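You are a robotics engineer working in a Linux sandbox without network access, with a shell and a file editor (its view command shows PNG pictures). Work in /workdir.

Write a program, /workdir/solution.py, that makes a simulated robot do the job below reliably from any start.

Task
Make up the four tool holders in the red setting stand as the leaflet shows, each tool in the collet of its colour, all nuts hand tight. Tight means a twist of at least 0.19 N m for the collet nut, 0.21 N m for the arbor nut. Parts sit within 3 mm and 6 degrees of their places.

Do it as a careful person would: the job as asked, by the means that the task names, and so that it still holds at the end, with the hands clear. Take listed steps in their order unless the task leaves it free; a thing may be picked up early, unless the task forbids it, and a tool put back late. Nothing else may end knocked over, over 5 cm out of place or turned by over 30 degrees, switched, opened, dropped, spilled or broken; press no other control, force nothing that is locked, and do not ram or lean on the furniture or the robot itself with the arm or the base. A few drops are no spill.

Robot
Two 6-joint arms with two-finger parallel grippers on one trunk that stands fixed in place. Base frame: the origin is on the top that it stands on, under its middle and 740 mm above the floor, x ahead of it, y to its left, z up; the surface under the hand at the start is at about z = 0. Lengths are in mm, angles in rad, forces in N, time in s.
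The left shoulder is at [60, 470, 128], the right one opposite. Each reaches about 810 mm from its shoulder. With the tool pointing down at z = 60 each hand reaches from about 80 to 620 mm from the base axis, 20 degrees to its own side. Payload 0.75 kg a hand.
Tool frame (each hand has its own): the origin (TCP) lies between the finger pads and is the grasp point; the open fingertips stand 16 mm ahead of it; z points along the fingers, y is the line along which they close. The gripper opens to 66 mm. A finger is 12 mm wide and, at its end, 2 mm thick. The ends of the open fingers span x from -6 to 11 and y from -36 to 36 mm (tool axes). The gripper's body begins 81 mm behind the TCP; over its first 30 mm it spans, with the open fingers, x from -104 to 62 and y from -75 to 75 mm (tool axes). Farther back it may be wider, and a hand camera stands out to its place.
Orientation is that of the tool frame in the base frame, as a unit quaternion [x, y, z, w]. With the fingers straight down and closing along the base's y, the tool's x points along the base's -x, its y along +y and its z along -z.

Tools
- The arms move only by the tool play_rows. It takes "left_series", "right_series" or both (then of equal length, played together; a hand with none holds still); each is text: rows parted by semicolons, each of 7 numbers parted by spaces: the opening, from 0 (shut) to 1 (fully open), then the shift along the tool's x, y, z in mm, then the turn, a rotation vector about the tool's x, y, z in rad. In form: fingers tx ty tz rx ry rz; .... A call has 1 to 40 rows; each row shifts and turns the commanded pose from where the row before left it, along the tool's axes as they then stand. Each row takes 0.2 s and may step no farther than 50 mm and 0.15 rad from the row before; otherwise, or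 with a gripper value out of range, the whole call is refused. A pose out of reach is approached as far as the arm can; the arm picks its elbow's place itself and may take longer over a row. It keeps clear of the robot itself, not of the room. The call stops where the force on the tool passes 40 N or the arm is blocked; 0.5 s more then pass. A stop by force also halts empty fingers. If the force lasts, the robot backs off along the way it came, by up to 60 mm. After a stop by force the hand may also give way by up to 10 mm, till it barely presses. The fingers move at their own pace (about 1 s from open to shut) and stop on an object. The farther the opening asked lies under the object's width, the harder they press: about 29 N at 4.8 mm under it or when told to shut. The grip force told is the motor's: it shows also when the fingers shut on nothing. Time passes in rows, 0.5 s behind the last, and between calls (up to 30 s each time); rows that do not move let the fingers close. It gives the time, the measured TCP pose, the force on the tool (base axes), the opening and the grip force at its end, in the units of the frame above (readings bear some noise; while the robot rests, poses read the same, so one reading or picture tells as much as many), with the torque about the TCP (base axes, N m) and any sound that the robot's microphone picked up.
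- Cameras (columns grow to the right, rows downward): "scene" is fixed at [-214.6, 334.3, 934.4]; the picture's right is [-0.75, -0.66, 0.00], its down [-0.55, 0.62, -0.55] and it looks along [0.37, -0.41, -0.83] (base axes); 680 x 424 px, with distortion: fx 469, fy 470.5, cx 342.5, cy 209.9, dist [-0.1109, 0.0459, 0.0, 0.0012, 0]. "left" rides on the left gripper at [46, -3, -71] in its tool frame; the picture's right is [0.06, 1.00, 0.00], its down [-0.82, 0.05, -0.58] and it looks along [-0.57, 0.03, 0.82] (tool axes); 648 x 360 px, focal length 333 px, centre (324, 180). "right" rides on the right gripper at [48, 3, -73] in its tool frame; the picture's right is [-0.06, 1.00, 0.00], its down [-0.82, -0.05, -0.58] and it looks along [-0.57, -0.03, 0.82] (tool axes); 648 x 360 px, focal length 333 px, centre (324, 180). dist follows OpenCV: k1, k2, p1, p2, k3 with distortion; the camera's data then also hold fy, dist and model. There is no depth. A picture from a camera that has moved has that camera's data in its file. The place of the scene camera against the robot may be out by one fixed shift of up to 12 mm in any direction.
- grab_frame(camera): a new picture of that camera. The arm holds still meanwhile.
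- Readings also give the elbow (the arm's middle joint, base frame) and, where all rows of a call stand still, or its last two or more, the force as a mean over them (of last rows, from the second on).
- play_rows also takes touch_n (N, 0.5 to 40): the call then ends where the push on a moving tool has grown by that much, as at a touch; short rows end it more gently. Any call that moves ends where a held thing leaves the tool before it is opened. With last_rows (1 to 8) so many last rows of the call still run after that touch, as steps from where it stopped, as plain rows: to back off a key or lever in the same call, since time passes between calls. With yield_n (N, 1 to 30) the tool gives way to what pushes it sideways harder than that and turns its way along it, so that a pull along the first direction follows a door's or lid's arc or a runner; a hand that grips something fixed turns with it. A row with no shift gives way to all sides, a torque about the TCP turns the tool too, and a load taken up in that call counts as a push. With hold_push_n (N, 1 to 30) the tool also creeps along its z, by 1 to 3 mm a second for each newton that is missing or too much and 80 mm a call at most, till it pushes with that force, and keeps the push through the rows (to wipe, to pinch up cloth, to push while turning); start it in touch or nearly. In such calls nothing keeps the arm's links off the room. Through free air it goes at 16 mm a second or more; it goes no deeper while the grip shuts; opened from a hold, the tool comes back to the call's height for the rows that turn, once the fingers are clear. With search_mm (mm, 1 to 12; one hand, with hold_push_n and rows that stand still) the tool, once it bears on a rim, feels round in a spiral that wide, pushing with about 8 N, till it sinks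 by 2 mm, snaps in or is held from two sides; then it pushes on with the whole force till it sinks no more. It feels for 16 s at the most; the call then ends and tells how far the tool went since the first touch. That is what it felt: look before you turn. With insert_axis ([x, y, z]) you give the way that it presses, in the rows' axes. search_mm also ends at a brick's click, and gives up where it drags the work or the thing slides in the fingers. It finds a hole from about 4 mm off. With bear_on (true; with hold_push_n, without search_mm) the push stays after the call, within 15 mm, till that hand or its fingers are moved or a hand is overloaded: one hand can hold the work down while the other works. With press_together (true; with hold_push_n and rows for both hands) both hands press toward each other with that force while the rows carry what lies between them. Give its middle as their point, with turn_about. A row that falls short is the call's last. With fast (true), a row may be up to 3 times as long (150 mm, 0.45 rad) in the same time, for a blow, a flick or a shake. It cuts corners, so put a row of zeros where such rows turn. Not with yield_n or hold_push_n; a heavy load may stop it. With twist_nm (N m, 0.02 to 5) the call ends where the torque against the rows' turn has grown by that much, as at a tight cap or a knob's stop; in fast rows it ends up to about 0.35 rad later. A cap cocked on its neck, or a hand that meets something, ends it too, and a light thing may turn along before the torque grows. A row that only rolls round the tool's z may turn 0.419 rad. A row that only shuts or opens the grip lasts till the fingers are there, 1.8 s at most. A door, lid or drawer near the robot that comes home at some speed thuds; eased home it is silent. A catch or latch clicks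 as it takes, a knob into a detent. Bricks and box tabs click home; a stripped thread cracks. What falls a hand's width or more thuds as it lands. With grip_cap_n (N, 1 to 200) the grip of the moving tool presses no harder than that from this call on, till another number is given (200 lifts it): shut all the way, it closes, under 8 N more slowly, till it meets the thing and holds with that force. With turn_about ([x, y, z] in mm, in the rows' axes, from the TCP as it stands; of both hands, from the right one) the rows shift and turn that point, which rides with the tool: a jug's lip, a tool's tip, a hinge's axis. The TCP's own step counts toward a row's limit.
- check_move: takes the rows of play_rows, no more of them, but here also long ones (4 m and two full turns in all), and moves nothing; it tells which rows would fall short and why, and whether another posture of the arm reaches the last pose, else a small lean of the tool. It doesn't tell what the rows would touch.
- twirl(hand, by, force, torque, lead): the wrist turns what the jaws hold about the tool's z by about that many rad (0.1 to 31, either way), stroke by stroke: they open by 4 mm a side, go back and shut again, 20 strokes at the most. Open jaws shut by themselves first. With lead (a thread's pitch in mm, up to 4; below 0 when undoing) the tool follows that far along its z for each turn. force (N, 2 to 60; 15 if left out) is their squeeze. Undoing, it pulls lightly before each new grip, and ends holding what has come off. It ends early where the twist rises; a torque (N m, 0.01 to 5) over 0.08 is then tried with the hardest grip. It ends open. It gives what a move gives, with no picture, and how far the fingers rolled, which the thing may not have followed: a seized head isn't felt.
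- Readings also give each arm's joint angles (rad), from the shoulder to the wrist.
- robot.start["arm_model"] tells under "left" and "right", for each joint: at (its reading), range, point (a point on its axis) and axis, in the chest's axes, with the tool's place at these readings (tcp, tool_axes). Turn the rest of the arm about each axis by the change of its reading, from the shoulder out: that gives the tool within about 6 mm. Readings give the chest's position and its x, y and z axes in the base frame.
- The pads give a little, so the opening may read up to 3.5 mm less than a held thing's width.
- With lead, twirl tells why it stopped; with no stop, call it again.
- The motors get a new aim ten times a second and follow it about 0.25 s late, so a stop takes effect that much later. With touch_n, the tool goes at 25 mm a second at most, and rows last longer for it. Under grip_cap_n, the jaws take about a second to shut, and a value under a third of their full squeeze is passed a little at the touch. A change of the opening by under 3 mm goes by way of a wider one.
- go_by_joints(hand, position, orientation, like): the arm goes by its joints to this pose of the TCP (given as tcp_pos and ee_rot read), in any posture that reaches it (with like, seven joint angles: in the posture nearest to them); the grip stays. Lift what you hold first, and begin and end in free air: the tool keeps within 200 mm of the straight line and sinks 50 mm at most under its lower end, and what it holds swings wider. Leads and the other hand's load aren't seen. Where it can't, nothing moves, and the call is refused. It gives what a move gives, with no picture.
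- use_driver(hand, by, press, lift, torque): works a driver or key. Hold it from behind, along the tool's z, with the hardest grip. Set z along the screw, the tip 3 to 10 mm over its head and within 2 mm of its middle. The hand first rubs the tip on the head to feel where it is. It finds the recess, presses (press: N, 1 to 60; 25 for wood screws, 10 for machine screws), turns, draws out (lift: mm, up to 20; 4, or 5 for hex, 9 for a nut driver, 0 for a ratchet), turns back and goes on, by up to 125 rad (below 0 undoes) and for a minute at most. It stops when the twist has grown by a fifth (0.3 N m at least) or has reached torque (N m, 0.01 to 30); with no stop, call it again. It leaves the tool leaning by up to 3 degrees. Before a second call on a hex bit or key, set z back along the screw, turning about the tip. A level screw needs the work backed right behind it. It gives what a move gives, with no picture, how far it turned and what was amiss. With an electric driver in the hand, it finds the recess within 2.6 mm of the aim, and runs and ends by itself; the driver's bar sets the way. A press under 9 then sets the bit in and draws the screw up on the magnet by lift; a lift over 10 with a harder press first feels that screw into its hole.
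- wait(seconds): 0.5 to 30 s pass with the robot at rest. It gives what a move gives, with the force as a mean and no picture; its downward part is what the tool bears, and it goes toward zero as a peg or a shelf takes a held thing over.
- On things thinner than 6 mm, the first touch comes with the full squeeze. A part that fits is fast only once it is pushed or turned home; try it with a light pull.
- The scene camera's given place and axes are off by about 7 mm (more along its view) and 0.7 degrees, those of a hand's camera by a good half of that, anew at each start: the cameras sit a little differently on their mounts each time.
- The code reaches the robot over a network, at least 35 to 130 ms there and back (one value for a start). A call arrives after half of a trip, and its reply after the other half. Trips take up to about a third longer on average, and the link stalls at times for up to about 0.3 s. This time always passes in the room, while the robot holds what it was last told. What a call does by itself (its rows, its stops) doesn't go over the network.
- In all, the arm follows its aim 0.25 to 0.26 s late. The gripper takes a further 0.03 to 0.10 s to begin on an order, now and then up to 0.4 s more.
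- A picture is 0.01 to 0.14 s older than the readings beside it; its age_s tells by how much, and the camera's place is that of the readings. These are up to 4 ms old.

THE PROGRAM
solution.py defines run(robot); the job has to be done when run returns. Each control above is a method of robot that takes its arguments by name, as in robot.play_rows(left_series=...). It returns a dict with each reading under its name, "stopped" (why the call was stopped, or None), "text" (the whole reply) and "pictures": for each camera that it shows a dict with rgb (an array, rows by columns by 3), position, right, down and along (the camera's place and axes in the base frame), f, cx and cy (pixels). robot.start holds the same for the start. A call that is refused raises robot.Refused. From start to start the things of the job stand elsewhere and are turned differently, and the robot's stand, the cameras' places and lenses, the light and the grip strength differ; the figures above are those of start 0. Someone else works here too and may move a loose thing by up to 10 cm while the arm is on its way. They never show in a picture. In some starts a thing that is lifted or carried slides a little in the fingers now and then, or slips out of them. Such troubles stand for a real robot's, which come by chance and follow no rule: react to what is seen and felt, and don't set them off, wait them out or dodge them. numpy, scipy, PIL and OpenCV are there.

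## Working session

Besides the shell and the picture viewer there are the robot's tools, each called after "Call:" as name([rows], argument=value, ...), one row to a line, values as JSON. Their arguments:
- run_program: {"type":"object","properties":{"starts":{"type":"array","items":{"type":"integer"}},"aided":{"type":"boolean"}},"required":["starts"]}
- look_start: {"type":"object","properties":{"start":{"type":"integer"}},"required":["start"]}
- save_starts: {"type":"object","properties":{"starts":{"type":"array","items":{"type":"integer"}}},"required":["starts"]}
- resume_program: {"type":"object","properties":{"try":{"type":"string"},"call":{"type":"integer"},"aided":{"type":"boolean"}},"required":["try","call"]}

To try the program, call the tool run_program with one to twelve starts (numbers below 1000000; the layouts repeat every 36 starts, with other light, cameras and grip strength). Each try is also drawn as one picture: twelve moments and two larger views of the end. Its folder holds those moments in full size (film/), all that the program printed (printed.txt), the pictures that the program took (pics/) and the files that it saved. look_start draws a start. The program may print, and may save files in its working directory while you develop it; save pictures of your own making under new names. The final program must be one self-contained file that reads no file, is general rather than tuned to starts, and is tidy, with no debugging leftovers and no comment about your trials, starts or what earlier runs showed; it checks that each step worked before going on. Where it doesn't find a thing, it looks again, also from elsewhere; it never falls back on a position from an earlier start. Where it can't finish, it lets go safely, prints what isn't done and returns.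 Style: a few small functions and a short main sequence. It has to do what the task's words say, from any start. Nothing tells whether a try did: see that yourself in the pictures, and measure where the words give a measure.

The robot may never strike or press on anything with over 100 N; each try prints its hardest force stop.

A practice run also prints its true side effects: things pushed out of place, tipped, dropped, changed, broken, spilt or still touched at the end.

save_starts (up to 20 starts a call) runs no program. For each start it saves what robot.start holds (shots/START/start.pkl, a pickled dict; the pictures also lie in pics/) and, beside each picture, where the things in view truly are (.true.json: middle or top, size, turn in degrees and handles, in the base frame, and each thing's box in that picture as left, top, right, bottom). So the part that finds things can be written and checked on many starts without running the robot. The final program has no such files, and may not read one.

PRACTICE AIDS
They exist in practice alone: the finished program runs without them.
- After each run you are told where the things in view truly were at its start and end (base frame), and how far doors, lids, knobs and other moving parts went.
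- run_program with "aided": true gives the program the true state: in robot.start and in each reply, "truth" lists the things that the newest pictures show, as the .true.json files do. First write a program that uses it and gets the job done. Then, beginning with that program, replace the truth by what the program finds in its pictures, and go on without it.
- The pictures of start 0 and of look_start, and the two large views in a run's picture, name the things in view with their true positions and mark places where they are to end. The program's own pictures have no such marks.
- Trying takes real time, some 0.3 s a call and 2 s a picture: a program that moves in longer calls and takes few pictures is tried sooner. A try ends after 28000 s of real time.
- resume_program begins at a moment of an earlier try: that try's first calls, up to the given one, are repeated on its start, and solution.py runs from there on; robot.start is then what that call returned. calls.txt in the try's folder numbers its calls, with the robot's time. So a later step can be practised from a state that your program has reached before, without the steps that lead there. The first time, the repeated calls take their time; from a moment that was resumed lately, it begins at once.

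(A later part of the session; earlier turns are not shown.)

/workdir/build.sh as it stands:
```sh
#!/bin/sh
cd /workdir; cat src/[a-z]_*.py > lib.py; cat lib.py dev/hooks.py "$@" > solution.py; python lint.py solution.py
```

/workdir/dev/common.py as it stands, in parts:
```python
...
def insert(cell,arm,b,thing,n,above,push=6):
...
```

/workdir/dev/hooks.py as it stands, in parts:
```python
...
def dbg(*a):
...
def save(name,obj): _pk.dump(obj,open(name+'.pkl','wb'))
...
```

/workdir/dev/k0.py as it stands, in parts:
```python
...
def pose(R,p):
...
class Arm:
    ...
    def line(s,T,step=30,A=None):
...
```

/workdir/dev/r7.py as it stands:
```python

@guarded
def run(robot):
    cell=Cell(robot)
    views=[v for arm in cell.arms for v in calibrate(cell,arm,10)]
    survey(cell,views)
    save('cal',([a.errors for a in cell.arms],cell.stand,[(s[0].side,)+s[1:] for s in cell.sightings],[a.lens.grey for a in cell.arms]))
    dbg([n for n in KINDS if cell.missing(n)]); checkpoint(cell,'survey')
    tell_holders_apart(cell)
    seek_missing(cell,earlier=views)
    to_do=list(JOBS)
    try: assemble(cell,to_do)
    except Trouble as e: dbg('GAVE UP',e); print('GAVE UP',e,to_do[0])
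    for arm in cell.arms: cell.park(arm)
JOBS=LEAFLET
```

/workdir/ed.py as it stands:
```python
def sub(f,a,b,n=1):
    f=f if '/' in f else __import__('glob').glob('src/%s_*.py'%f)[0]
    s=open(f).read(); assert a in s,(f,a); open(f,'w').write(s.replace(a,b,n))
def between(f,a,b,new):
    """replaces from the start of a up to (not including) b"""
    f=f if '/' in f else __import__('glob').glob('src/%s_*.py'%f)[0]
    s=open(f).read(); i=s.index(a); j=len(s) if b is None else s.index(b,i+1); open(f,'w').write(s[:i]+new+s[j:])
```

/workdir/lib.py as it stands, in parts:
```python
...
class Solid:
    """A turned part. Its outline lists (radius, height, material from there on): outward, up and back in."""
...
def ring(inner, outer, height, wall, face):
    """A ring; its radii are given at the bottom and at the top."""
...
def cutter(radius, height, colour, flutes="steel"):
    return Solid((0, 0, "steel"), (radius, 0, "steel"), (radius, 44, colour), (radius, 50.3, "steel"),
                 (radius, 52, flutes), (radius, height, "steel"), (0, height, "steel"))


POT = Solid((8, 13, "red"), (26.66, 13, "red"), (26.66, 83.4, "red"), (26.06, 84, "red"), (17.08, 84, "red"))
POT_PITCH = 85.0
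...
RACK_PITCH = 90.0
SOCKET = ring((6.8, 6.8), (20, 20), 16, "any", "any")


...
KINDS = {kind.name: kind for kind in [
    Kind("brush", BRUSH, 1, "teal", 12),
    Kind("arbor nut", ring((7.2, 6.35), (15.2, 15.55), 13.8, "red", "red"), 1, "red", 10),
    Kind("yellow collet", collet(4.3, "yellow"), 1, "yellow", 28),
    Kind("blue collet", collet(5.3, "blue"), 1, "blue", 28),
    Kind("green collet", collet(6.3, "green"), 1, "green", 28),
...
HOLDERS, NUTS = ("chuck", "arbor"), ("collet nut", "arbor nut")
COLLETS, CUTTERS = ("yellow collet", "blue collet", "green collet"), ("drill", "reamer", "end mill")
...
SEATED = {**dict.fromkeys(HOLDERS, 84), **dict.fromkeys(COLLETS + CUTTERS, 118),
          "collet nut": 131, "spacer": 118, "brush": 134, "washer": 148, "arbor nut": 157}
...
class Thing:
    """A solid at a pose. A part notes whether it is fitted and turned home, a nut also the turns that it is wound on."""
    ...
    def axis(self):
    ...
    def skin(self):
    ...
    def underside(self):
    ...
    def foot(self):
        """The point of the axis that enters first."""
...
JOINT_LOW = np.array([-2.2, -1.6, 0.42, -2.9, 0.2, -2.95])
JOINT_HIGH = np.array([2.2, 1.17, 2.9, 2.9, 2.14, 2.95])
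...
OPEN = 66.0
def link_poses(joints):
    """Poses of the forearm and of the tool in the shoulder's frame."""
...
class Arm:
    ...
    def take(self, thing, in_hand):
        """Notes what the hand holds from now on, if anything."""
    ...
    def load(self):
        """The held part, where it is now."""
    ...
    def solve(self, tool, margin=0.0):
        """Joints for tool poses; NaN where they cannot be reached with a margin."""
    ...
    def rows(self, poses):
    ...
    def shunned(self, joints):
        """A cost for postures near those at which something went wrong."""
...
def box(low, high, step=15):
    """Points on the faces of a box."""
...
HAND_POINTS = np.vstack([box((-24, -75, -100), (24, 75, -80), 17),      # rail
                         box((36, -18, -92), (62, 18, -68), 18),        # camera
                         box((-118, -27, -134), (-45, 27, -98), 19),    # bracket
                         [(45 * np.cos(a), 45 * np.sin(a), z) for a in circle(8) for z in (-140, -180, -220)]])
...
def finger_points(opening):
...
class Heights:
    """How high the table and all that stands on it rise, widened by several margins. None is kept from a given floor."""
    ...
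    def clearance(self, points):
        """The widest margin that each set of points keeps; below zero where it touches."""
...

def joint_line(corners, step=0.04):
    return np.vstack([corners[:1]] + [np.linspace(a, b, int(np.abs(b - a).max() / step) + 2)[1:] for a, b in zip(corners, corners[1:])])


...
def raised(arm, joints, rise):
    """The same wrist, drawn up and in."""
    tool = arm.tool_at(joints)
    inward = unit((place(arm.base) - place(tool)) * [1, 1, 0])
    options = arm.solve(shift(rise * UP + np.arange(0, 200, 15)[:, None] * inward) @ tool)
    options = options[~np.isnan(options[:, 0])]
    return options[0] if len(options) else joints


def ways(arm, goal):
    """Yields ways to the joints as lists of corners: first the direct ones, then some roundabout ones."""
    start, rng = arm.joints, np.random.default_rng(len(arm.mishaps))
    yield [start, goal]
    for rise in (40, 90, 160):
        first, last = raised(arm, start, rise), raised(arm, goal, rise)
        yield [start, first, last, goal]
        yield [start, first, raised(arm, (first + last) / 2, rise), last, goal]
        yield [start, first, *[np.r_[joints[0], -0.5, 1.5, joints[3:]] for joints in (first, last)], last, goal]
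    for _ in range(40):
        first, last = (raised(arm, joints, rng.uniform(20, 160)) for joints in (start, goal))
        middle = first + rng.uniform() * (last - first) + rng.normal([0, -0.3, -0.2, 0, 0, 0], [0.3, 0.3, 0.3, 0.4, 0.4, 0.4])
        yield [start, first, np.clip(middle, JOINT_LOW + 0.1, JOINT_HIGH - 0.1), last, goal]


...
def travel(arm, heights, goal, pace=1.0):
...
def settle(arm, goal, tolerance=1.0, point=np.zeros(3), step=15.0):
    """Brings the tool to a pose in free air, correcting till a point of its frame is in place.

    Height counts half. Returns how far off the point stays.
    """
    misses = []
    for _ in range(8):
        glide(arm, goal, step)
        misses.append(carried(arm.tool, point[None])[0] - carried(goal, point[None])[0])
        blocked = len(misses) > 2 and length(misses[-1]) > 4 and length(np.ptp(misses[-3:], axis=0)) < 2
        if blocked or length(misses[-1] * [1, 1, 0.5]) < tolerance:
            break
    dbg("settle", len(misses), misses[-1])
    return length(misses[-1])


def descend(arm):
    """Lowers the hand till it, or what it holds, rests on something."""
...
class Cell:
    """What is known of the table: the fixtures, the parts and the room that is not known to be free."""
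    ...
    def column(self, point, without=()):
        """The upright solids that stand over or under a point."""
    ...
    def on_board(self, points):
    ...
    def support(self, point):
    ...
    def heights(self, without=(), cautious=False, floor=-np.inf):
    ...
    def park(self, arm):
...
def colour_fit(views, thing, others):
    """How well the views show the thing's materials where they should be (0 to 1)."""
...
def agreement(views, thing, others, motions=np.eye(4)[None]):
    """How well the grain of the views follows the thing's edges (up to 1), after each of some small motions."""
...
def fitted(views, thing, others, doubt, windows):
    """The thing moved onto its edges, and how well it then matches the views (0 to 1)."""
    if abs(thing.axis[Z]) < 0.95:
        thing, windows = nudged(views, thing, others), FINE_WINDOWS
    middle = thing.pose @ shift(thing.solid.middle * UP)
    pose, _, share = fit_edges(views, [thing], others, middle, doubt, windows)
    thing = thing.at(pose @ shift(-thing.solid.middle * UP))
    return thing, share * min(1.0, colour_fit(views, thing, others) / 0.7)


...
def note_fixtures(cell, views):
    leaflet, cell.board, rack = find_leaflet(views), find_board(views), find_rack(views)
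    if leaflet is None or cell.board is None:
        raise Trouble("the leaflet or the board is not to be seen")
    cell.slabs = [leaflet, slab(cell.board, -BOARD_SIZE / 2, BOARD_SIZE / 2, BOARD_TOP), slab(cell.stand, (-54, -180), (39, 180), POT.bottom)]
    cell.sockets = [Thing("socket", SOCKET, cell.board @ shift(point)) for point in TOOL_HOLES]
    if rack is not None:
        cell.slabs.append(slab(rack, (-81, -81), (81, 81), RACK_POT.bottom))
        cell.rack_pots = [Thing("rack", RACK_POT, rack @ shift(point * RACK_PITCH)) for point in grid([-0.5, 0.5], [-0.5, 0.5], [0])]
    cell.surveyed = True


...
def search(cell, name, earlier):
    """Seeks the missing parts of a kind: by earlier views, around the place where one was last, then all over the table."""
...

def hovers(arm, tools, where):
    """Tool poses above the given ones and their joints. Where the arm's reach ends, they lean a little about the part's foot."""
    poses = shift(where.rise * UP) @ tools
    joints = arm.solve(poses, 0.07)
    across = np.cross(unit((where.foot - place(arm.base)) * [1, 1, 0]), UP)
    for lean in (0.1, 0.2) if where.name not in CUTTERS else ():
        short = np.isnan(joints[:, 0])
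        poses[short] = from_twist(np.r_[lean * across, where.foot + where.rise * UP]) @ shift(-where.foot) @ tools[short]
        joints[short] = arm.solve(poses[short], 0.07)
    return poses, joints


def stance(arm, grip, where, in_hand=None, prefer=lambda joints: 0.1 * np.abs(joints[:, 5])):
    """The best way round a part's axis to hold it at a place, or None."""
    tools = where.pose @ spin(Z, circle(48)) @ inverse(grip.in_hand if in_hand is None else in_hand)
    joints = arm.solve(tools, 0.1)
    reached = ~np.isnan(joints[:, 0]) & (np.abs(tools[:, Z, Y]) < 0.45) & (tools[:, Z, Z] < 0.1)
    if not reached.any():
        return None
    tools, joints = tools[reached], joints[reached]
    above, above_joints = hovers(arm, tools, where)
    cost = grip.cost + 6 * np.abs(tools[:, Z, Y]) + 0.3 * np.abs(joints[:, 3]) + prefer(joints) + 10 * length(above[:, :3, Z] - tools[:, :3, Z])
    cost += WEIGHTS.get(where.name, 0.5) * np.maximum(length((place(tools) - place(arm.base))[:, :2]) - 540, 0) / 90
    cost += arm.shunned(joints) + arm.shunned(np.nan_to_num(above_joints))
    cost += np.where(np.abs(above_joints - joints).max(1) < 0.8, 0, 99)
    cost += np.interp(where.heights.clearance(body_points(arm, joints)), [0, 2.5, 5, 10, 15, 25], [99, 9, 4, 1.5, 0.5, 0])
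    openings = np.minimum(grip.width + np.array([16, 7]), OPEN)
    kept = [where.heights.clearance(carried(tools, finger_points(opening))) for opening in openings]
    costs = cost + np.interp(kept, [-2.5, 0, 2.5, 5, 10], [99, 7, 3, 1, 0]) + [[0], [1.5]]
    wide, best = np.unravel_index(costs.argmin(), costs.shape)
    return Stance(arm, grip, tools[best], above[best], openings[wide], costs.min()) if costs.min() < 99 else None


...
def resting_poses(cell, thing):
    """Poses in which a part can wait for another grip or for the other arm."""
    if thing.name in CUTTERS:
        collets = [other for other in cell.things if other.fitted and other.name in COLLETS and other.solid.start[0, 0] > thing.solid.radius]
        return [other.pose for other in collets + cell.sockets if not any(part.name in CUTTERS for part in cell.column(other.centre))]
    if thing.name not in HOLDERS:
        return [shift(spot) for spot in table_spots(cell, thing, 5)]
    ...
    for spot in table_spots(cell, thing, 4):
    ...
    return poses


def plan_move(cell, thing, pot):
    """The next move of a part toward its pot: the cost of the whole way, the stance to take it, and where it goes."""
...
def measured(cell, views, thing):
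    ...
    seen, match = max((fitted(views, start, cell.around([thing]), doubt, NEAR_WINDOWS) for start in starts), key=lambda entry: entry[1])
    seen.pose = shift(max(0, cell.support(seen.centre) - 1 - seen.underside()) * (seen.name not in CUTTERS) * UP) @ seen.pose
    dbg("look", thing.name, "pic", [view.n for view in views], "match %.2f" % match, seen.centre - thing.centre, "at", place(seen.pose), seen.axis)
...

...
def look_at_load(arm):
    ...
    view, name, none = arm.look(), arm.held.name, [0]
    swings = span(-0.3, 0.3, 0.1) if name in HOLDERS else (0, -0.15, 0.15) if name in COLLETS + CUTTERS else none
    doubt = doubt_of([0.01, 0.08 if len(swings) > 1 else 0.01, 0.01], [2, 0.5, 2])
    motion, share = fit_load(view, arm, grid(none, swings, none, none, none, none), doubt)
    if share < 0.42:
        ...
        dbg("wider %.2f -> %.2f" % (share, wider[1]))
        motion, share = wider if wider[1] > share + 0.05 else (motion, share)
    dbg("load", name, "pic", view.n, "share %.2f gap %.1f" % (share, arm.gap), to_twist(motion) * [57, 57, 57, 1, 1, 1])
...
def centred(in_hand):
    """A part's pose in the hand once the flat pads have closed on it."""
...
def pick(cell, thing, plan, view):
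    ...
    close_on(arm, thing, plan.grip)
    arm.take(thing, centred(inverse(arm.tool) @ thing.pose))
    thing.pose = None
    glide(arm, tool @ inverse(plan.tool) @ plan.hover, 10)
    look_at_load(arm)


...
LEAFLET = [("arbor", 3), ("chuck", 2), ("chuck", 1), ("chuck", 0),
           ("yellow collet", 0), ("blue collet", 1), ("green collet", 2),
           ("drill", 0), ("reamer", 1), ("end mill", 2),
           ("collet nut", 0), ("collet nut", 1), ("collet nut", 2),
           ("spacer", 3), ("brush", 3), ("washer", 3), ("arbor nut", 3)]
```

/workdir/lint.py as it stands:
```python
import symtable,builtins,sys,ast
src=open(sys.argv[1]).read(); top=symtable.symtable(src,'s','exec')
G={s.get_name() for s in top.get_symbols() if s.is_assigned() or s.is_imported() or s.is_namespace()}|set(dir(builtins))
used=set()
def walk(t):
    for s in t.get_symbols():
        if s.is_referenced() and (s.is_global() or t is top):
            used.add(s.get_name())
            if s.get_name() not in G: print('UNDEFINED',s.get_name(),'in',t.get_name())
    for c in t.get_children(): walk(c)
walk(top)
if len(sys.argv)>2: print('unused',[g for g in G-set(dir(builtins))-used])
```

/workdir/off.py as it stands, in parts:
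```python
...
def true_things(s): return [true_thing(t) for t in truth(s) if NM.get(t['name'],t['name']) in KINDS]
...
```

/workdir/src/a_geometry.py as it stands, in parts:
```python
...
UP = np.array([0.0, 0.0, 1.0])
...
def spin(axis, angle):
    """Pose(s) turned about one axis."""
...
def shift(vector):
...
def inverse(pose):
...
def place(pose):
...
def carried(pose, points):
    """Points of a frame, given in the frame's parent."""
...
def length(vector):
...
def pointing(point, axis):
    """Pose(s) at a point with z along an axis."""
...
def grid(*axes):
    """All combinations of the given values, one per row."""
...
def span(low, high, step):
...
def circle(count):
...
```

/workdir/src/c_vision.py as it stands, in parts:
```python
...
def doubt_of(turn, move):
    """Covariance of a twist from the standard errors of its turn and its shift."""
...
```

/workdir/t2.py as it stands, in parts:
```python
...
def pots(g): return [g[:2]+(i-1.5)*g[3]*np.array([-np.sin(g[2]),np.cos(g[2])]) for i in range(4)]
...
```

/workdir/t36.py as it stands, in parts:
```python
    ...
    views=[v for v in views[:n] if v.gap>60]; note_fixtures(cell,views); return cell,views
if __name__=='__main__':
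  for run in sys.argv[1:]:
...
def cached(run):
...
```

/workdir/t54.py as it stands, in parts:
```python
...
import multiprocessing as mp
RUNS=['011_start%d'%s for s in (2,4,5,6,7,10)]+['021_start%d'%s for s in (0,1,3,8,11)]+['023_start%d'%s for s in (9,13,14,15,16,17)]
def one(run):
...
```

```bash
cd /workdir && cat > tmp/e61.py <<'E'
import sys; sys.path.insert(0,'.')
from ed import *
sub('h','''    return thing, share * min(1.0, colour_fit(views, thing, others) / 0.7)''','''    dbg("   fit", thing.name, "share %.2f colour %.2f grain %.2f" % (share, colour_fit(views, thing, others), agreement(views, thing, others)[0])) if share > 0.3 else 0
    return thing, share * min(1.0, colour_fit(views, thing, others) / 0.7) * np.clip(agreement(views, thing, others)[0] / 0.27, 0, 1)''')
sub('b','''(radius, 44, colour), (radius, 50.3, "steel"),
                 (radius, 52, flutes)''','''(radius, 43.5, colour), (radius, 51.3, "steel"),
                 (radius, 53, flutes)''')
sub('b','''SOCKET = ring((6.8, 6.8), (20, 20), 16, "any", "any")
''','')
sub('b','''POT = Solid(''','''def socket(radius):
    """The wood around a hole in the board, made for a cutter of some radius."""
    return ring((radius + 0.7,) * 2, (20, 20), 16, "any", "any")


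POT = Solid(''')
sub('h','Thing("socket", SOCKET,','Thing("socket", socket(6),')
sub('i','''        collets = [other for other in cell.things if other.fitted and other.name in COLLETS and other.solid.start[0, 0] > thing.solid.radius]
        return [other.pose for other in collets + cell.sockets if not any(part.name in CUTTERS for part in cell.column(other.centre))]
''','''        holes = [other for other in cell.things if other.fitted and other.name in COLLETS] + cell.sockets
        return [hole.pose for hole in holes
                if hole.solid.start[0, 0] > thing.solid.radius and not any(part.name in CUTTERS for part in cell.column(hole.centre))]
''')
sub('j','''    arm.take(thing, centred(inverse(arm.tool) @ thing.pose))
''','''    arm.take(thing, centred(inverse(arm.tool) @ thing.pose))
    for hole in cell.column(thing.foot):
        if hole in cell.sockets and thing.name in CUTTERS:
            hole.solid, hole.pose[:2, 3] = socket(thing.solid.radius), arm.load.foot[:2]
''')
sub('j','''    swings = span(-0.3, 0.3, 0.1) if name in HOLDERS else (0, -0.15, 0.15) if name in COLLETS + CUTTERS else none
    doubt = doubt_of([0.01, 0.08 if len(swings) > 1 else 0.01, 0.01], [2, 0.5, 2])
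''','''    swings = span(-0.3, 0.3, 0.1) if name in HOLDERS else (0, -0.15, 0.15) if name in COLLETS else none
    doubt = doubt_of([0.01, 0.08 if len(swings) > 1 else 0.005, 0.01], [2, 0.5, 2])
''')
sub('j','wider[1] > share + 0.05 else','wider[1] > share + (0.05 if name in HOLDERS else 0.2) else')
sub('j','''max(0, cell.support(seen.centre) - 1 - seen.underside()) * (seen.name not in CUTTERS) * UP) @ seen.pose''','''max(0, cell.support(seen.centre) - 0.5 - seen.underside()) * (not in_socket) * UP) @ seen.pose''')
sub('j','''    seen.pose = shift(max(0, cell.support''','''    in_socket = seen.name in CUTTERS and seen.axis[Z] > 0.95
    seen.pose = shift(max(0, cell.support''')
sub('e','''    options = options[~np.isnan(options[:, 0])]
    return options[0] if len(options) else joints''','''    options = options[options[:, 2] > min(0.8, joints[2])]
    return options[0] if len(options) else joints''')
sub('e','np.clip(middle, JOINT_LOW + 0.1, JOINT_HIGH - 0.1)','np.clip(middle, JOINT_LOW + [0.1, 0.1, 0.35, 0.1, 0.1, 0.1], JOINT_HIGH - 0.1)')
sub('e','''    return length(misses[-1])


def descend''','''    return length(misses[-1] * [1, 1, 0.5])


def descend''')
sub('i','def hovers(arm, tools, where):','def hovers(arm, tools, where, margin):')
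sub('i','joints = arm.solve(poses, 0.07)','joints = arm.solve(poses, margin)')
sub('i','arm.solve(poses[short], 0.07)','arm.solve(poses[short], margin)')
sub('i','''    joints = arm.solve(tools, 0.1)
    reached''','''    margin = 0.1 if in_hand is None else 0.03
    joints = arm.solve(tools, margin)
    reached''')
sub('i','hovers(arm, tools, where)\n    cost','hovers(arm, tools, where, 0.7 * margin)\n    cost')
E
python tmp/e61.py; sed -i 's/Thing(.socket.,SOCKET,p)/Thing("socket",socket(6),p)/' t36.py
cat > dev/r8.py <<'E'
@guarded
def run(robot):
    rb=robot._r; cell=Cell(rb); out=[]; rng=np.random.default_rng(5); arm=cell.arms[1]
    cell.park(cell.arms[0])
    home=arm.solve(shift(place(arm.base)*[1,1,0]+[300,0,230])@spin(Y,np.pi)); travel(arm,Heights(np.zeros((1,3))),home)
    while len(out)<900:
        r,b,z=rng.uniform(70,260),rng.uniform(-1.2,1.2),rng.choice([rng.uniform(15,60),rng.uniform(60,260)])
        lean=rng.choice([rng.uniform(0,0.5),rng.uniform(0,1.5)]); h=rng.uniform(-np.pi,np.pi)
        o=np.array([np.cos(b),np.sin(b),0])
        tool=pointing(place(arm.base)*[1,1,0]+r*o+z*UP,[np.sin(lean)*np.cos(h),np.sin(lean)*np.sin(h),-np.cos(lean)])@spin(Z,rng.uniform(-np.pi,np.pi))
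        q=arm.solve(tool,0.05); q2=arm.solve(shift(90*o+60*UP)@tool,0.02)
        if np.isnan(q).any() or np.isnan(q2).any() or np.abs(q-q2).max()>1.2: continue
        P=carried(tool,np.vstack([HAND_POINTS,finger_points(OPEN)]))
        if P[:,Z].min()<0 or not 50<length((P-place(arm.base))[:,:2]).min()<135: continue
        path=np.vstack([np.linspace(arm.command,q2,16)[1:],np.linspace(q2,q,4)[1:]])
        poses=link_poses(np.vstack([arm.command,path]))[1]
        try: text=rb.check_move(right_series=';'.join(arm.rows(poses)))['text']
        except rb.Refused as e: text='REF '+str(e)
        out.append((q,text))
    save('self',out)
E
./build.sh dev/r8.py
```

```text
UNDEFINED self in top
UNDEFINED self in top
UNDEFINED points in top
```

Call:
run_program(starts=[1])

```text
start 1: the program ran to its end; ended at 131 s after 908 calls; force stops 0; side effects: none; picture: runs/024_start1/film.png
truly, at the start (base frame, mm): collet chuck middle [354.0, 326.0, 22.0], turned 114.0 degrees; yellow collet middle [165.0, -159.0, 17.0], turned -92.0 degrees; drill middle [435.0, -464.0, 56.0], turned -90.0 degrees; collet chuck middle [216.0, 7.0, 22.0], turned -85.0 degrees; blue collet middle [511.0, -454.0, 17.0], turned 13.0 degrees; reamer middle [435.0, -320.0, 58.0], turned -90.0 degrees; collet chuck middle [403.0, 3.0, 20.0], turned 42.0 degrees; green collet middle [392.0, -564.0, 17.0], turned -131.0 degrees; end mill middle [435.0, -392.0, 50.0], turned -90.0 degrees; brush arbor middle [77.0, 214.0, 22.0], turned 165.0 degrees; spacer sleeve middle [232.0, -292.0, 32.0], turned -90.0 degrees; deburring brush middle [242.0, -355.0, 31.0], turned 163.0 degrees; brush washer middle [232.0, -435.0, 29.0], turned -90.0 degrees; collet nut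 middle [369.0, -310.0, 35.0], turned 139.0 degrees; collet nut middle [315.0, -392.0, 35.0], turned -90.0 degrees; collet nut middle [294.0, -484.0, 35.0], turned 151.0 degrees
truly, at the end (base frame, mm): collet chuck middle [354.0, 326.0, 22.0], turned 114.0 degrees; yellow collet middle [165.0, -159.0, 17.0], turned -92.0 degrees; drill middle [435.0, -464.0, 56.0], turned -90.0 degrees; collet chuck middle [216.0, 7.0, 22.0], turned -85.0 degrees; blue collet middle [511.0, -454.0, 17.0], turned 13.0 degrees; reamer middle [435.0, -320.0, 58.0], turned -90.0 degrees; collet chuck middle [403.0, 3.0, 20.0], turned 42.0 degrees; green collet middle [392.0, -564.0, 17.0], turned -131.0 degrees; end mill middle [435.0, -392.0, 50.0], turned -90.0 degrees; spacer sleeve middle [232.0, -292.0, 32.0], turned -90.0 degrees; deburring brush middle [242.0, -355.0, 31.0], turned 163.0 degrees; brush washer middle [232.0, -435.0, 29.0], turned -90.0 degrees; collet nut middle [369.0, -310.0, 35.0], turned 139.0 degrees; collet nut middle [315.0, -392.0, 35.0], turned -90.0 degrees; collet nut middle [294.0, -484.0, 35.0], turned 151.0 degrees; arbor nut middle [232.0, -494.0, 31.0], turned -90.0 degrees
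```

```bash
cd /workdir && cat > t57.py <<'E'
from off import *
import collections
R=pickle.load(open('runs/024_start1/self.pkl','rb')); C=collections.Counter(); S=[]
for q,t in R:
    if 'every row' in t: k='ok'
    else:
        m=re.search(r'row ([\d, ]+) \(row (\d+): ([^;]*)',t); k=(m[3][:40], '19' in m[1].split(', '), int(m[2])>15) if m else t[:60]
    C[k]+=1
    if k=='ok' or k[0].startswith('the arm would meet') and k[1]: S.append((q,k!='ok'))
print(C)
Q=np.array([s[0] for s in S]); y=np.array([s[1] for s in S]); T=link_poses(Q)[1]
parts={'rail':box((-24,-75,-100),(24,75,-80),8),'cam':box((36,-18,-92),(62,18,-68),9),'br':box((-118,-27,-134),(-45,27,-98),9),'fing':finger_points(OPEN),
 'wrist':np.array([(45*np.cos(a),45*np.sin(a),z) for a in circle(16) for z in (-140,-180,-220)])}
up=spin(Z,Q[:,0])@spin(Y,Q[:,1])
def d_axis(P,top): 
    r=length(P[...,:2]); return np.hypot(r,np.maximum(P[...,2]-top,0)).min(1)
F={k:d_axis(carried(T,p),0) for k,p in parts.items()}
U={k:(lambda P:np.hypot(length(P[...,:2]),np.maximum(np.maximum(-P[...,2],P[...,2]-300),0)).min(1))(carried(inverse(up)@T,p)) for k,p in parts.items()}
allp=np.min(list(F.values()),0); allu=np.min(list(U.values()),0)
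for lo in range(50,140,10):
    m=(allp>=lo)&(allp<lo+10); print(lo,m.sum(),y[m].sum(),{k:(int((m&(F[k]==allp)).sum()),int((m&(F[k]==allp)&y).sum())) for k in F})
for i in np.flatnonzero(y&(allp>95))[:25]: print(Q[i],{k:int(F[k][i]) for k in F},{k:int(U[k][i]) for k in U})
E
python t57.py
```

```text
Counter({'ok': 688, ("the arm would meet the robot's body", False, True): 212})
50 6 0 {'rail': (0, 0), 'cam': (0, 0), 'br': (4, 0), 'fing': (2, 0), 'wrist': (0, 0)}
60 21 0 {'rail': (0, 0), 'cam': (3, 0), 'br': (10, 0), 'fing': (8, 0), 'wrist': (0, 0)}
70 25 0 {'rail': (3, 0), 'cam': (6, 0), 'br': (9, 0), 'fing': (7, 0), 'wrist': (0, 0)}
80 49 0 {'rail': (9, 0), 'cam': (10, 0), 'br': (19, 0), 'fing': (11, 0), 'wrist': (0, 0)}
90 49 0 {'rail': (14, 0), 'cam': (6, 0), 'br': (13, 0), 'fing': (16, 0), 'wrist': (0, 0)}
100 80 0 {'rail': (25, 0), 'cam': (10, 0), 'br': (15, 0), 'fing': (28, 0), 'wrist': (2, 0)}
110 106 0 {'rail': (36, 0), 'cam': (20, 0), 'br': (20, 0), 'fing': (28, 0), 'wrist': (2, 0)}
120 104 0 {'rail': (34, 0), 'cam': (18, 0), 'br': (12, 0), 'fing': (38, 0), 'wrist': (2, 0)}
130 82 0 {'rail': (24, 0), 'cam': (15, 0), 'br': (6, 0), 'fing': (37, 0), 'wrist': (0, 0)}
```

```bash
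cd /workdir && sed -i "s/'19' in/'18' in/" t57.py && python t57.py
```

```text
Counter({'ok': 688, ("the arm would meet the robot's body", True, True): 212})
50 48 42 {'rail': (17, 17), 'cam': (13, 13), 'br': (6, 2), 'fing': (12, 10), 'wrist': (0, 0)}
60 75 54 {'rail': (17, 17), 'cam': (20, 17), 'br': (19, 9), 'fing': (19, 11), 'wrist': (0, 0)}
70 73 48 {'rail': (30, 27), 'cam': (14, 8), 'br': (17, 8), 'fing': (12, 5), 'wrist': (0, 0)}
80 81 32 {'rail': (25, 16), 'cam': (19, 9), 'br': (20, 1), 'fing': (17, 6), 'wrist': (0, 0)}
90 69 20 {'rail': (25, 11), 'cam': (9, 3), 'br': (13, 0), 'fing': (22, 6), 'wrist': (0, 0)}
100 95 15 {'rail': (29, 4), 'cam': (11, 1), 'br': (15, 0), 'fing': (38, 10), 'wrist': (2, 0)}
110 107 1 {'rail': (36, 0), 'cam': (20, 0), 'br': (20, 0), 'fing': (29, 1), 'wrist': (2, 0)}
120 104 0 {'rail': (34, 0), 'cam': (18, 0), 'br': (12, 0), 'fing': (38, 0), 'wrist': (2, 0)}
130 82 0 {'rail': (24, 0), 'cam': (15, 0), 'br': (6, 0), 'fing': (37, 0), 'wrist': (0, 0)}
[ 0.85 -0.1   2.47  0.08  1.27  1.63] {'rail': 116, 'cam': 172, 'br': 166, 'fing': 107, 'wrist': 181} {'rail': 116, 'cam': 173, 'br': 166, 'fing': 115, 'wrist': 177}
[ 0.45 -0.21  2.54 -0.05  1.16  2.3 ] {'rail': 107, 'cam': 180, 'br': 122, 'fing': 104, 'wrist': 161} {'rail': 107, 'cam': 182, 'br': 121, 'fing': 107, 'wrist': 159}
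[ 0.84 -0.23  2.62 -0.35  1.04  1.33] {'rail': 98, 'cam': 116, 'br': 184, 'fing': 104, 'wrist': 141} {'rail': 98, 'cam': 122, 'br': 184, 'fing': 108, 'wrist': 141}
[ 1.39 -0.26  2.46 -0.14  1.39  2.01] {'rail': 115, 'cam': 164, 'br': 161, 'fing': 101, 'wrist': 183} {'rail': 112, 'cam': 164, 'br': 159, 'fing': 103, 'wrist': 176}
[-0.42 -0.39  2.66 -0.02  0.87  1.67] {'rail': 96, 'cam': 161, 'br': 147, 'fing': 113, 'wrist': 135} {'rail': 96, 'cam': 161, 'br': 147, 'fing': 115, 'wrist': 135}
[ 0.56 -0.02  2.49  0.45  1.37  0.4 ] {'rail': 113, 'cam': 139, 'br': 191, 'fing': 108, 'wrist': 175} {'rail': 113, 'cam': 138, 'br': 195, 'fing': 111, 'wrist': 171}
[ 1.05 -0.38  2.5  -0.07  1.46  2.85] {'rail': 127, 'cam': 170, 'br': 113, 'fing': 96, 'wrist': 171} {'rail': 127, 'cam': 170, 'br': 83, 'fing': 100, 'wrist': 163}
[-1.06 -0.2   2.53  0.09  1.2   2.05] {'rail': 105, 'cam': 177, 'br': 130, 'fing': 102, 'wrist': 165} {'rail': 105, 'cam': 178, 'br': 130, 'fing': 104, 'wrist': 162}
[ 0.15  0.13  2.58  0.74  1.3  -2.33] {'rail': 100, 'cam': 140, 'br': 171, 'fing': 109, 'wrist': 154} {'rail': 107, 'cam': 164, 'br': 169, 'fing': 123, 'wrist': 153}
[ 0.57 -0.16  2.57  0.34  1.13  1.62] {'rail': 99, 'cam': 177, 'br': 133, 'fing': 104, 'wrist': 154} {'rail': 99, 'cam': 178, 'br': 134, 'fing': 110, 'wrist': 153}
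[ 0.43 -0.2   2.59  0.37  1.05 -2.55] {'rail': 103, 'cam': 180, 'br': 129, 'fing': 110, 'wrist': 152} {'rail': 105, 'cam': 187, 'br': 129, 'fing': 116, 'wrist': 151}
[ 0.64 -0.34  2.64  0.04  0.93 -2.2 ] {'rail': 96, 'cam': 178, 'br': 116, 'fing': 105, 'wrist': 139} {'rail': 97, 'cam': 180, 'br': 116, 'fing': 108, 'wrist': 139}
[ 0.99  0.09  2.46 -0.34  1.4  -1.33] {'rail': 114, 'cam': 170, 'br': 159, 'fing': 99, 'wrist': 181} {'rail': 113, 'cam': 171, 'br': 160, 'fing': 108, 'wrist': 175}
[-0.58  0.43  2.23  0.21  1.68 -2.25] {'rail': 176, 'cam': 193, 'br': 213, 'fing': 107, 'wrist': 244} {'rail': 158, 'cam': 207, 'br': 190, 'fing': 127, 'wrist': 222}
[-0.14  0.19  2.35  0.42  1.71 -2.68] {'rail': 144, 'cam': 177, 'br': 183, 'fing': 104, 'wrist': 213} {'rail': 135, 'cam': 183, 'br': 146, 'fing': 111, 'wrist': 198}
[ 0.76  0.05  2.47 -0.02  1.33  0.41] {'rail': 144, 'cam': 113, 'br': 211, 'fing': 97, 'wrist': 179} {'rail': 145, 'cam': 114, 'br': 215, 'fing': 126, 'wrist': 173}
[-0.57 -0.09  2.43  0.09  1.33 -1.15] {'rail': 127, 'cam': 148, 'br': 205, 'fing': 112, 'wrist': 192} {'rail': 126, 'cam': 148, 'br': 205, 'fing': 118, 'wrist': 185}
[ 0.38 -0.05  2.5  -0.49  1.62  0.62] {'rail': 136, 'cam': 102, 'br': 203, 'fing': 104, 'wrist': 171} {'rail': 137, 'cam': 101, 'br': 204, 'fing': 115, 'wrist': 164}
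[ 0.25 -0.3   2.54 -0.02  1.29 -0.33] {'rail': 128, 'cam': 95, 'br': 199, 'fing': 105, 'wrist': 160} {'rail': 128, 'cam': 95, 'br': 199, 'fing': 113, 'wrist': 156}
[ 0.81 -0.22  2.57  0.01  1.16  0.72] {'rail': 106, 'cam': 108, 'br': 190, 'fing': 100, 'wrist': 152} {'rail': 106, 'cam': 108, 'br': 190, 'fing': 103, 'wrist': 151}
[-1.53 -0.19  2.71  0.78  0.96  0.58] {'rail': 97, 'cam': 155, 'br': 154, 'fing': 117, 'wrist': 128} {'rail': 97, 'cam': 155, 'br': 160, 'fing': 123, 'wrist': 128}
[-0.62 -0.34  2.5   0.05  1.33 -1.01] {'rail': 110, 'cam': 122, 'br': 188, 'fing': 98, 'wrist': 172} {'rail': 108, 'cam': 122, 'br': 188, 'fing': 98, 'wrist': 167}
[-0.35 -0.32  2.52  0.06  1.27 -0.98] {'rail': 107, 'cam': 119, 'br': 188, 'fing': 99, 'wrist': 166} {'rail': 107, 'cam': 119, 'br': 188, 'fing': 99, 'wrist': 162}
[ 0.74 -0.31  2.55  0.07  1.12 -1.46] {'rail': 100, 'cam': 151, 'br': 170, 'fing': 108, 'wrist': 160} {'rail': 100, 'cam': 151, 'br': 170, 'fing': 109, 'wrist': 158}
[-1.2  -0.12  2.56  0.46  1.19  0.72] {'rail': 101, 'cam': 152, 'br': 173, 'fing': 110, 'wrist': 158} {'rail': 101, 'cam': 152, 'br': 176, 'fing': 113, 'wrist': 156}
```

```bash
cd /workdir && cat >> t57.py <<'E'
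print('----')
pts=grid([-90,-60,-30,0,30,50],[-60,-30,0,30,60],[10,-20,-50,-80,-110,-150])
P=carried(T,pts); left=y.copy()
for it in range(6):
    best=None
    for top in (-100,-70,-40,0,40):
        Dm=np.hypot(length(P[...,:2]),np.maximum(P[...,2]-top,0))
        thr=Dm[~y].min(0); n=((Dm<thr)&left[:,None]).sum(0); k=n.argmax()
        if best is None or n[k]>best[0]: best=n[k],top,pts[k],thr[k],Dm[:,k]<thr[k]
    left&=~best[4]; print(best[:4],left.sum())
for pp in ([(0,0,z) for z in (0,-40,-80)],[(0,0,z) for z in (0,-45,-90,-130)]):
  for top in (-70,-40,0,40):
    P=carried(T,np.array(pp,float)); d=np.hypot(length(P[...,:2]),np.maximum(P[...,2]-top,0)).min(1); print(top,'refused max',np.sort(d[y])[-3:],'ok min',np.percentile(d[~y],[0,2,10,25]))
E
python t57.py | sed -n '/----/,$p'
```

```text
----
(np.int64(94), -100, array([  0.,   0., -50.]), np.float64(153.71893554311663)) 118
(np.int64(25), -100, array([  0., -30., -50.]), np.float64(148.20634815391432)) 93
(np.int64(24), -100, array([  0.,  30., -50.]), np.float64(150.94347482273363)) 69
(np.int64(8), -70, array([-30., -60., -80.]), np.float64(118.89354929591626)) 61
(np.int64(8), -70, array([50., 30., 10.]), np.float64(83.25323979005302)) 53
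(np.int64(6), -100, array([-60., -60.,  10.]), np.float64(74.28795252009218)) 47
-70 refused max [178.76 185.04 196.67] ok min [114.65 127.99 156.36 173.62]
-40 refused max [174.41 180.21 193.54] ok min [ 96.4  115.76 147.46 166.25]
0 refused max [174.31 179.63 193.47] ok min [ 80.35 110.23 139.8  160.09]
40 refused max [174.31 179.63 193.47] ok min [ 78.85 107.47 133.27 155.19]
-70 refused max [179.73 185.12 190.07] ok min [114.65 127.99 156.36 173.18]
-40 refused max [173.94 178.99 179.46] ok min [ 96.4  115.76 147.46 166.21]
0 refused max [172.16 172.56 172.91] ok min [ 80.35 110.23 139.39 159.5 ]
40 refused max [171.7  172.25 172.91] ok min [ 78.85 107.47 131.88 154.77]
```

```bash
cd /workdir && cat >> t57.py <<'E'
im=np.full((900,1500,3),255,np.uint8)
for j,pp in enumerate([(0,0,-50),(0,0,10),(0,0,-110)]):
    P=carried(T,np.array([pp],float))[:,0]
    for p,b in zip(P,y):
        cv2.circle(im,(int(j*500+1.6*length(p[:2])),int(250-1.4*p[2])),2,(0,0,255) if b else (0,160,0),-1)
        if p[2]<0: cv2.circle(im,(int(j*500+50+p[0]*1.0),int(680-p[1]*0.9)),2,(0,0,255) if b else (0,160,0),-1)
    for r in (100,150,200): cv2.line(im,(int(j*500+1.6*r),0),(int(j*500+1.6*r),440),(200,200,200))
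    cv2.line(im,(j*500,250),(j*500+450,250),(200,200,200)); cv2.circle(im,(j*500+50,680),4,(0,0,0),-1)
cv2.imwrite('tmp/a.png',im)
E
python t57.py >/dev/null
```

```text
(no output)
```

View /workdir/tmp/a.png

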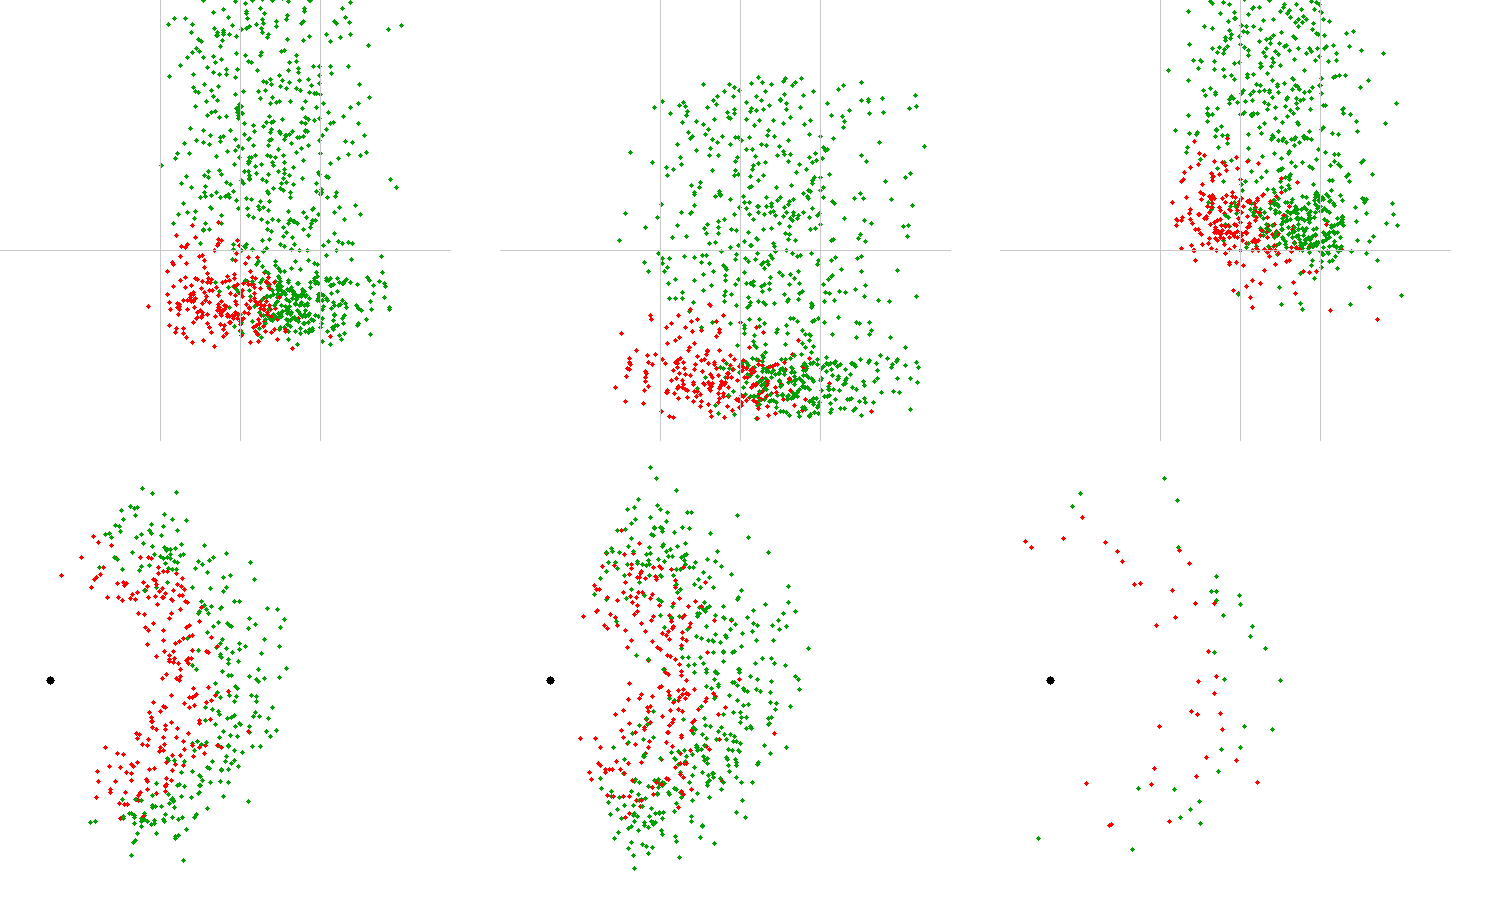

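```bash
cd /workdir && cat > t58.py <<'E'
from off import *
from scipy.optimize import differential_evolution
R=pickle.load(open('runs/024_start1/self.pkl','rb')); Q=np.array([r[0] for r in R]); y=np.array(['every row' not in r[1] for r in R]); T=link_poses(Q)[1]
def dist(p,kind):
    x0,x1,w,z0,z1,top,rad,R_=p
    P=carried(T,grid([x0,x1],[-w,0,w],[z0,z1]))
    if kind=='round': h=np.maximum(length(P[...,:2])-rad,0)
    else: h=length(np.maximum(np.abs(P[...,:2])-rad,0))
    return np.hypot(h,np.maximum(P[...,2]-top,0)).min(1)-R_
for kind in('round','box'):
    f=lambda p:np.mean(1/(1+np.exp(-np.clip(dist(p,kind)*np.where(y,1,-1)/1.5,-30,30))))
    r=differential_evolution(f,[(-80,0),(0,60),(0,80),(-130,-40),(-50,20),(-130,20),(0,120),(0,160)],maxiter=120,popsize=12,seed=0,tol=1e-3,polish=False)
    d=dist(r.x,kind); print(kind,r.x,'errors',((d<0)!=y).sum(),'refused max',np.sort(d[y])[-4:],'ok min',np.sort(d[~y])[:4])
E
time python t58.py
```

```text
round [ -4.56   0.07  40.96 -67.4  -32.36 -51.84  80.38  55.54] errors 28 refused max [12.57 24.78 33.73 51.28] ok min [-12.68  -9.88  -7.97  -7.73]
box [ -5.16   2.07  40.55 -54.24 -35.11 -80.74  19.43 113.86] errors 35 refused max [17.18 23.62 35.9  59.43] ok min [-9.43 -7.86 -6.9  -4.32]
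real	0m23.791s
user	0m23.529s
sys	0m0.411s
```

```bash
cd /workdir && cat > tmp/e62.py <<'E'
import sys; sys.path.insert(0,'.')
from ed import *
sub('e','''def joint_line(''','''def foot_gap(arm, tools):
    """How far the hand stays out of the zone that the robot keeps free around the arm's own foot."""
    points = carried(inverse(arm.base) @ tools, grid([0], [-41, 41], [-66, -33]))
    return np.hypot(np.maximum(length(points[..., :2]) - 80, 0), np.maximum(points[..., Z] + 52, 0)).min(-1) - 56


def joint_line(''')
sub('i','''    cost += arm.shunned(joints) + arm.shunned(np.nan_to_num(above_joints))
''','''    cost += arm.shunned(joints) + arm.shunned(np.nan_to_num(above_joints)) + np.interp(foot_gap(arm, tools), [-8, 0, 8, 20], [99, 8, 2, 0])
''')
E
python tmp/e62.py; ./build.sh dev/r7.py | grep -v "in top"
cat > t59.py <<'E'
# planner on fallen parts
from t36 import *
import multiprocessing as mp, collections
def one(run):
    cell,sv,_=cached(run); rng=np.random.default_rng(int(run.split('start')[1])); out=[]
    T=true_things(int(run.split('start')[1])%36)
    for name,slope in [('drill',0),('reamer',0),('end mill',0),('blue collet',8),('blue collet',-90),('collet nut',0),('collet nut',-90),('spacer',0),('brush',-90),('arbor nut',-90),('washer',-90)]:
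        k=[j[0] for j in LEAFLET].index(name); cell.things=[]
        for n,p in LEAFLET[:k]:
            t=Thing(n,KINDS[n].solid,cell.pots[p].pose@shift(SEATED[n]*UP)); t.fitted=True; cell.things.append(t)
        later={j[0] for j in LEAFLET[k+1:]}-{name}; cell.things+=[t for t in T if t.name in later]; H=cell.heights(); so=KINDS[name].solid
        for _ in range(5):
            while True:
                c=np.r_[rng.uniform([100,-450],[480,350]),0]; a=rng.uniform(0,6.3); s=np.radians(slope)
                t=Thing(name,so,pointing(c,[np.cos(s)*np.cos(a),np.cos(s)*np.sin(a),np.sin(s)])@shift(-so.middle*UP)); t.pose=shift((cell.support(c)-t.underside()-0.5)*UP)@t.pose
                if H.clearance(t.skin()[None]+1.5*UP)[0]>=0 and len(set(cell.on_board(t.skin())))==1: break
            cell.things.append(t); cost,take,where=plan_move(cell,t,cell.pots[LEAFLET[k][1]]); cell.things.remove(t)
            out.append((name,slope,cost,t.centre,t.axis,run))
    return out
if __name__=='__main__':
    with mp.Pool(2) as P: R=sum(P.map(one,['023_start%d'%s for s in (9,13,14,15,16,17)],1),[])
    for key in dict.fromkeys(r[:2] for r in R):
        own=[r for r in R if r[:2]==key]; c=np.array([r[2] for r in own]); print(key,'no way',np.isinf(c).sum(),'of',len(c),'median',np.median(c).round(1),[(r[5][9:],r[3].round()) for r in own if np.isinf(r[2])][:4])
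E
time OMP_NUM_THREADS=1 OPENBLAS_NUM_THREADS=1 python t59.py
```

```text
('drill', 0) no way 7 of 30 median 14.6 [('9', array([214., 143.,   4.])), ('14', array([390., 123.,   4.])), ('14', array([439.,  -9.,   4.])), ('14', array([389., 288.,   4.]))]
('reamer', 0) no way 2 of 30 median 13.6 [('15', array([430.,   3.,   5.])), ('16', array([ 134., -321.,    5.]))]
('end mill', 0) no way 11 of 30 median 14.8 [('9', array([397., -18.,   6.])), ('9', array([ 121., -349.,    6.])), ('13', array([377., 140.,   6.])), ('13', array([390., -64.,   6.]))]
('blue collet', 8) no way 6 of 30 median 13.6 [('9', array([ 441., -185.,   11.])), ('13', array([ 123., -306.,   11.])), ('13', array([ 198., -425.,   11.])), ('14', array([ 198., -390.,   11.]))]
('blue collet', -90) no way 30 of 30 median inf [('9', array([ 471., -350.,   16.])), ('9', array([ 390., -326.,   40.])), ('9', array([202., 198.,  16.])), ('9', array([ 113., -292.,   16.]))]
('collet nut', 0) no way 30 of 30 median inf [('9', array([454., 259.,  21.])), ('9', array([143., 275.,  21.])), ('9', array([ 447., -199.,   21.])), ('9', array([285., 333.,  21.]))]
('collet nut', -90) no way 30 of 30 median inf [('9', array([129., 191.,  10.])), ('9', array([ 393., -316.,   34.])), ('9', array([401., 326.,  10.])), ('9', array([ 361., -125.,   34.]))]
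('spacer', 0) no way 30 of 30 median inf [('9', array([ 218., -409.,   15.])), ('9', array([ 302., -196.,   39.])), ('9', array([ 277., -155.,   39.])), ('9', array([418., 160.,  15.]))]
('brush', -90) no way 30 of 30 median inf [('9', array([192., 297.,   7.])), ('9', array([132.,  76.,   7.])), ('9', array([103.,  67.,   7.])), ('9', array([189., 136.,   7.]))]
('arbor nut', -90) no way 30 of 30 median inf [('9', array([ 140., -222.,    6.])), ('9', array([142., -85.,   6.])), ('9', array([ 282., -294.,   30.])), ('9', array([384.,  19.,   6.]))]
('washer', -90) no way 30 of 30 median inf [('9', array([ 332., -390.,    4.])), ('9', array([463.,  53.,   4.])), ('9', array([404., -32.,   4.])), ('9', array([437., 335.,   4.]))]
real	1m14.230s
user	2m19.762s
sys	0m1.225s
```

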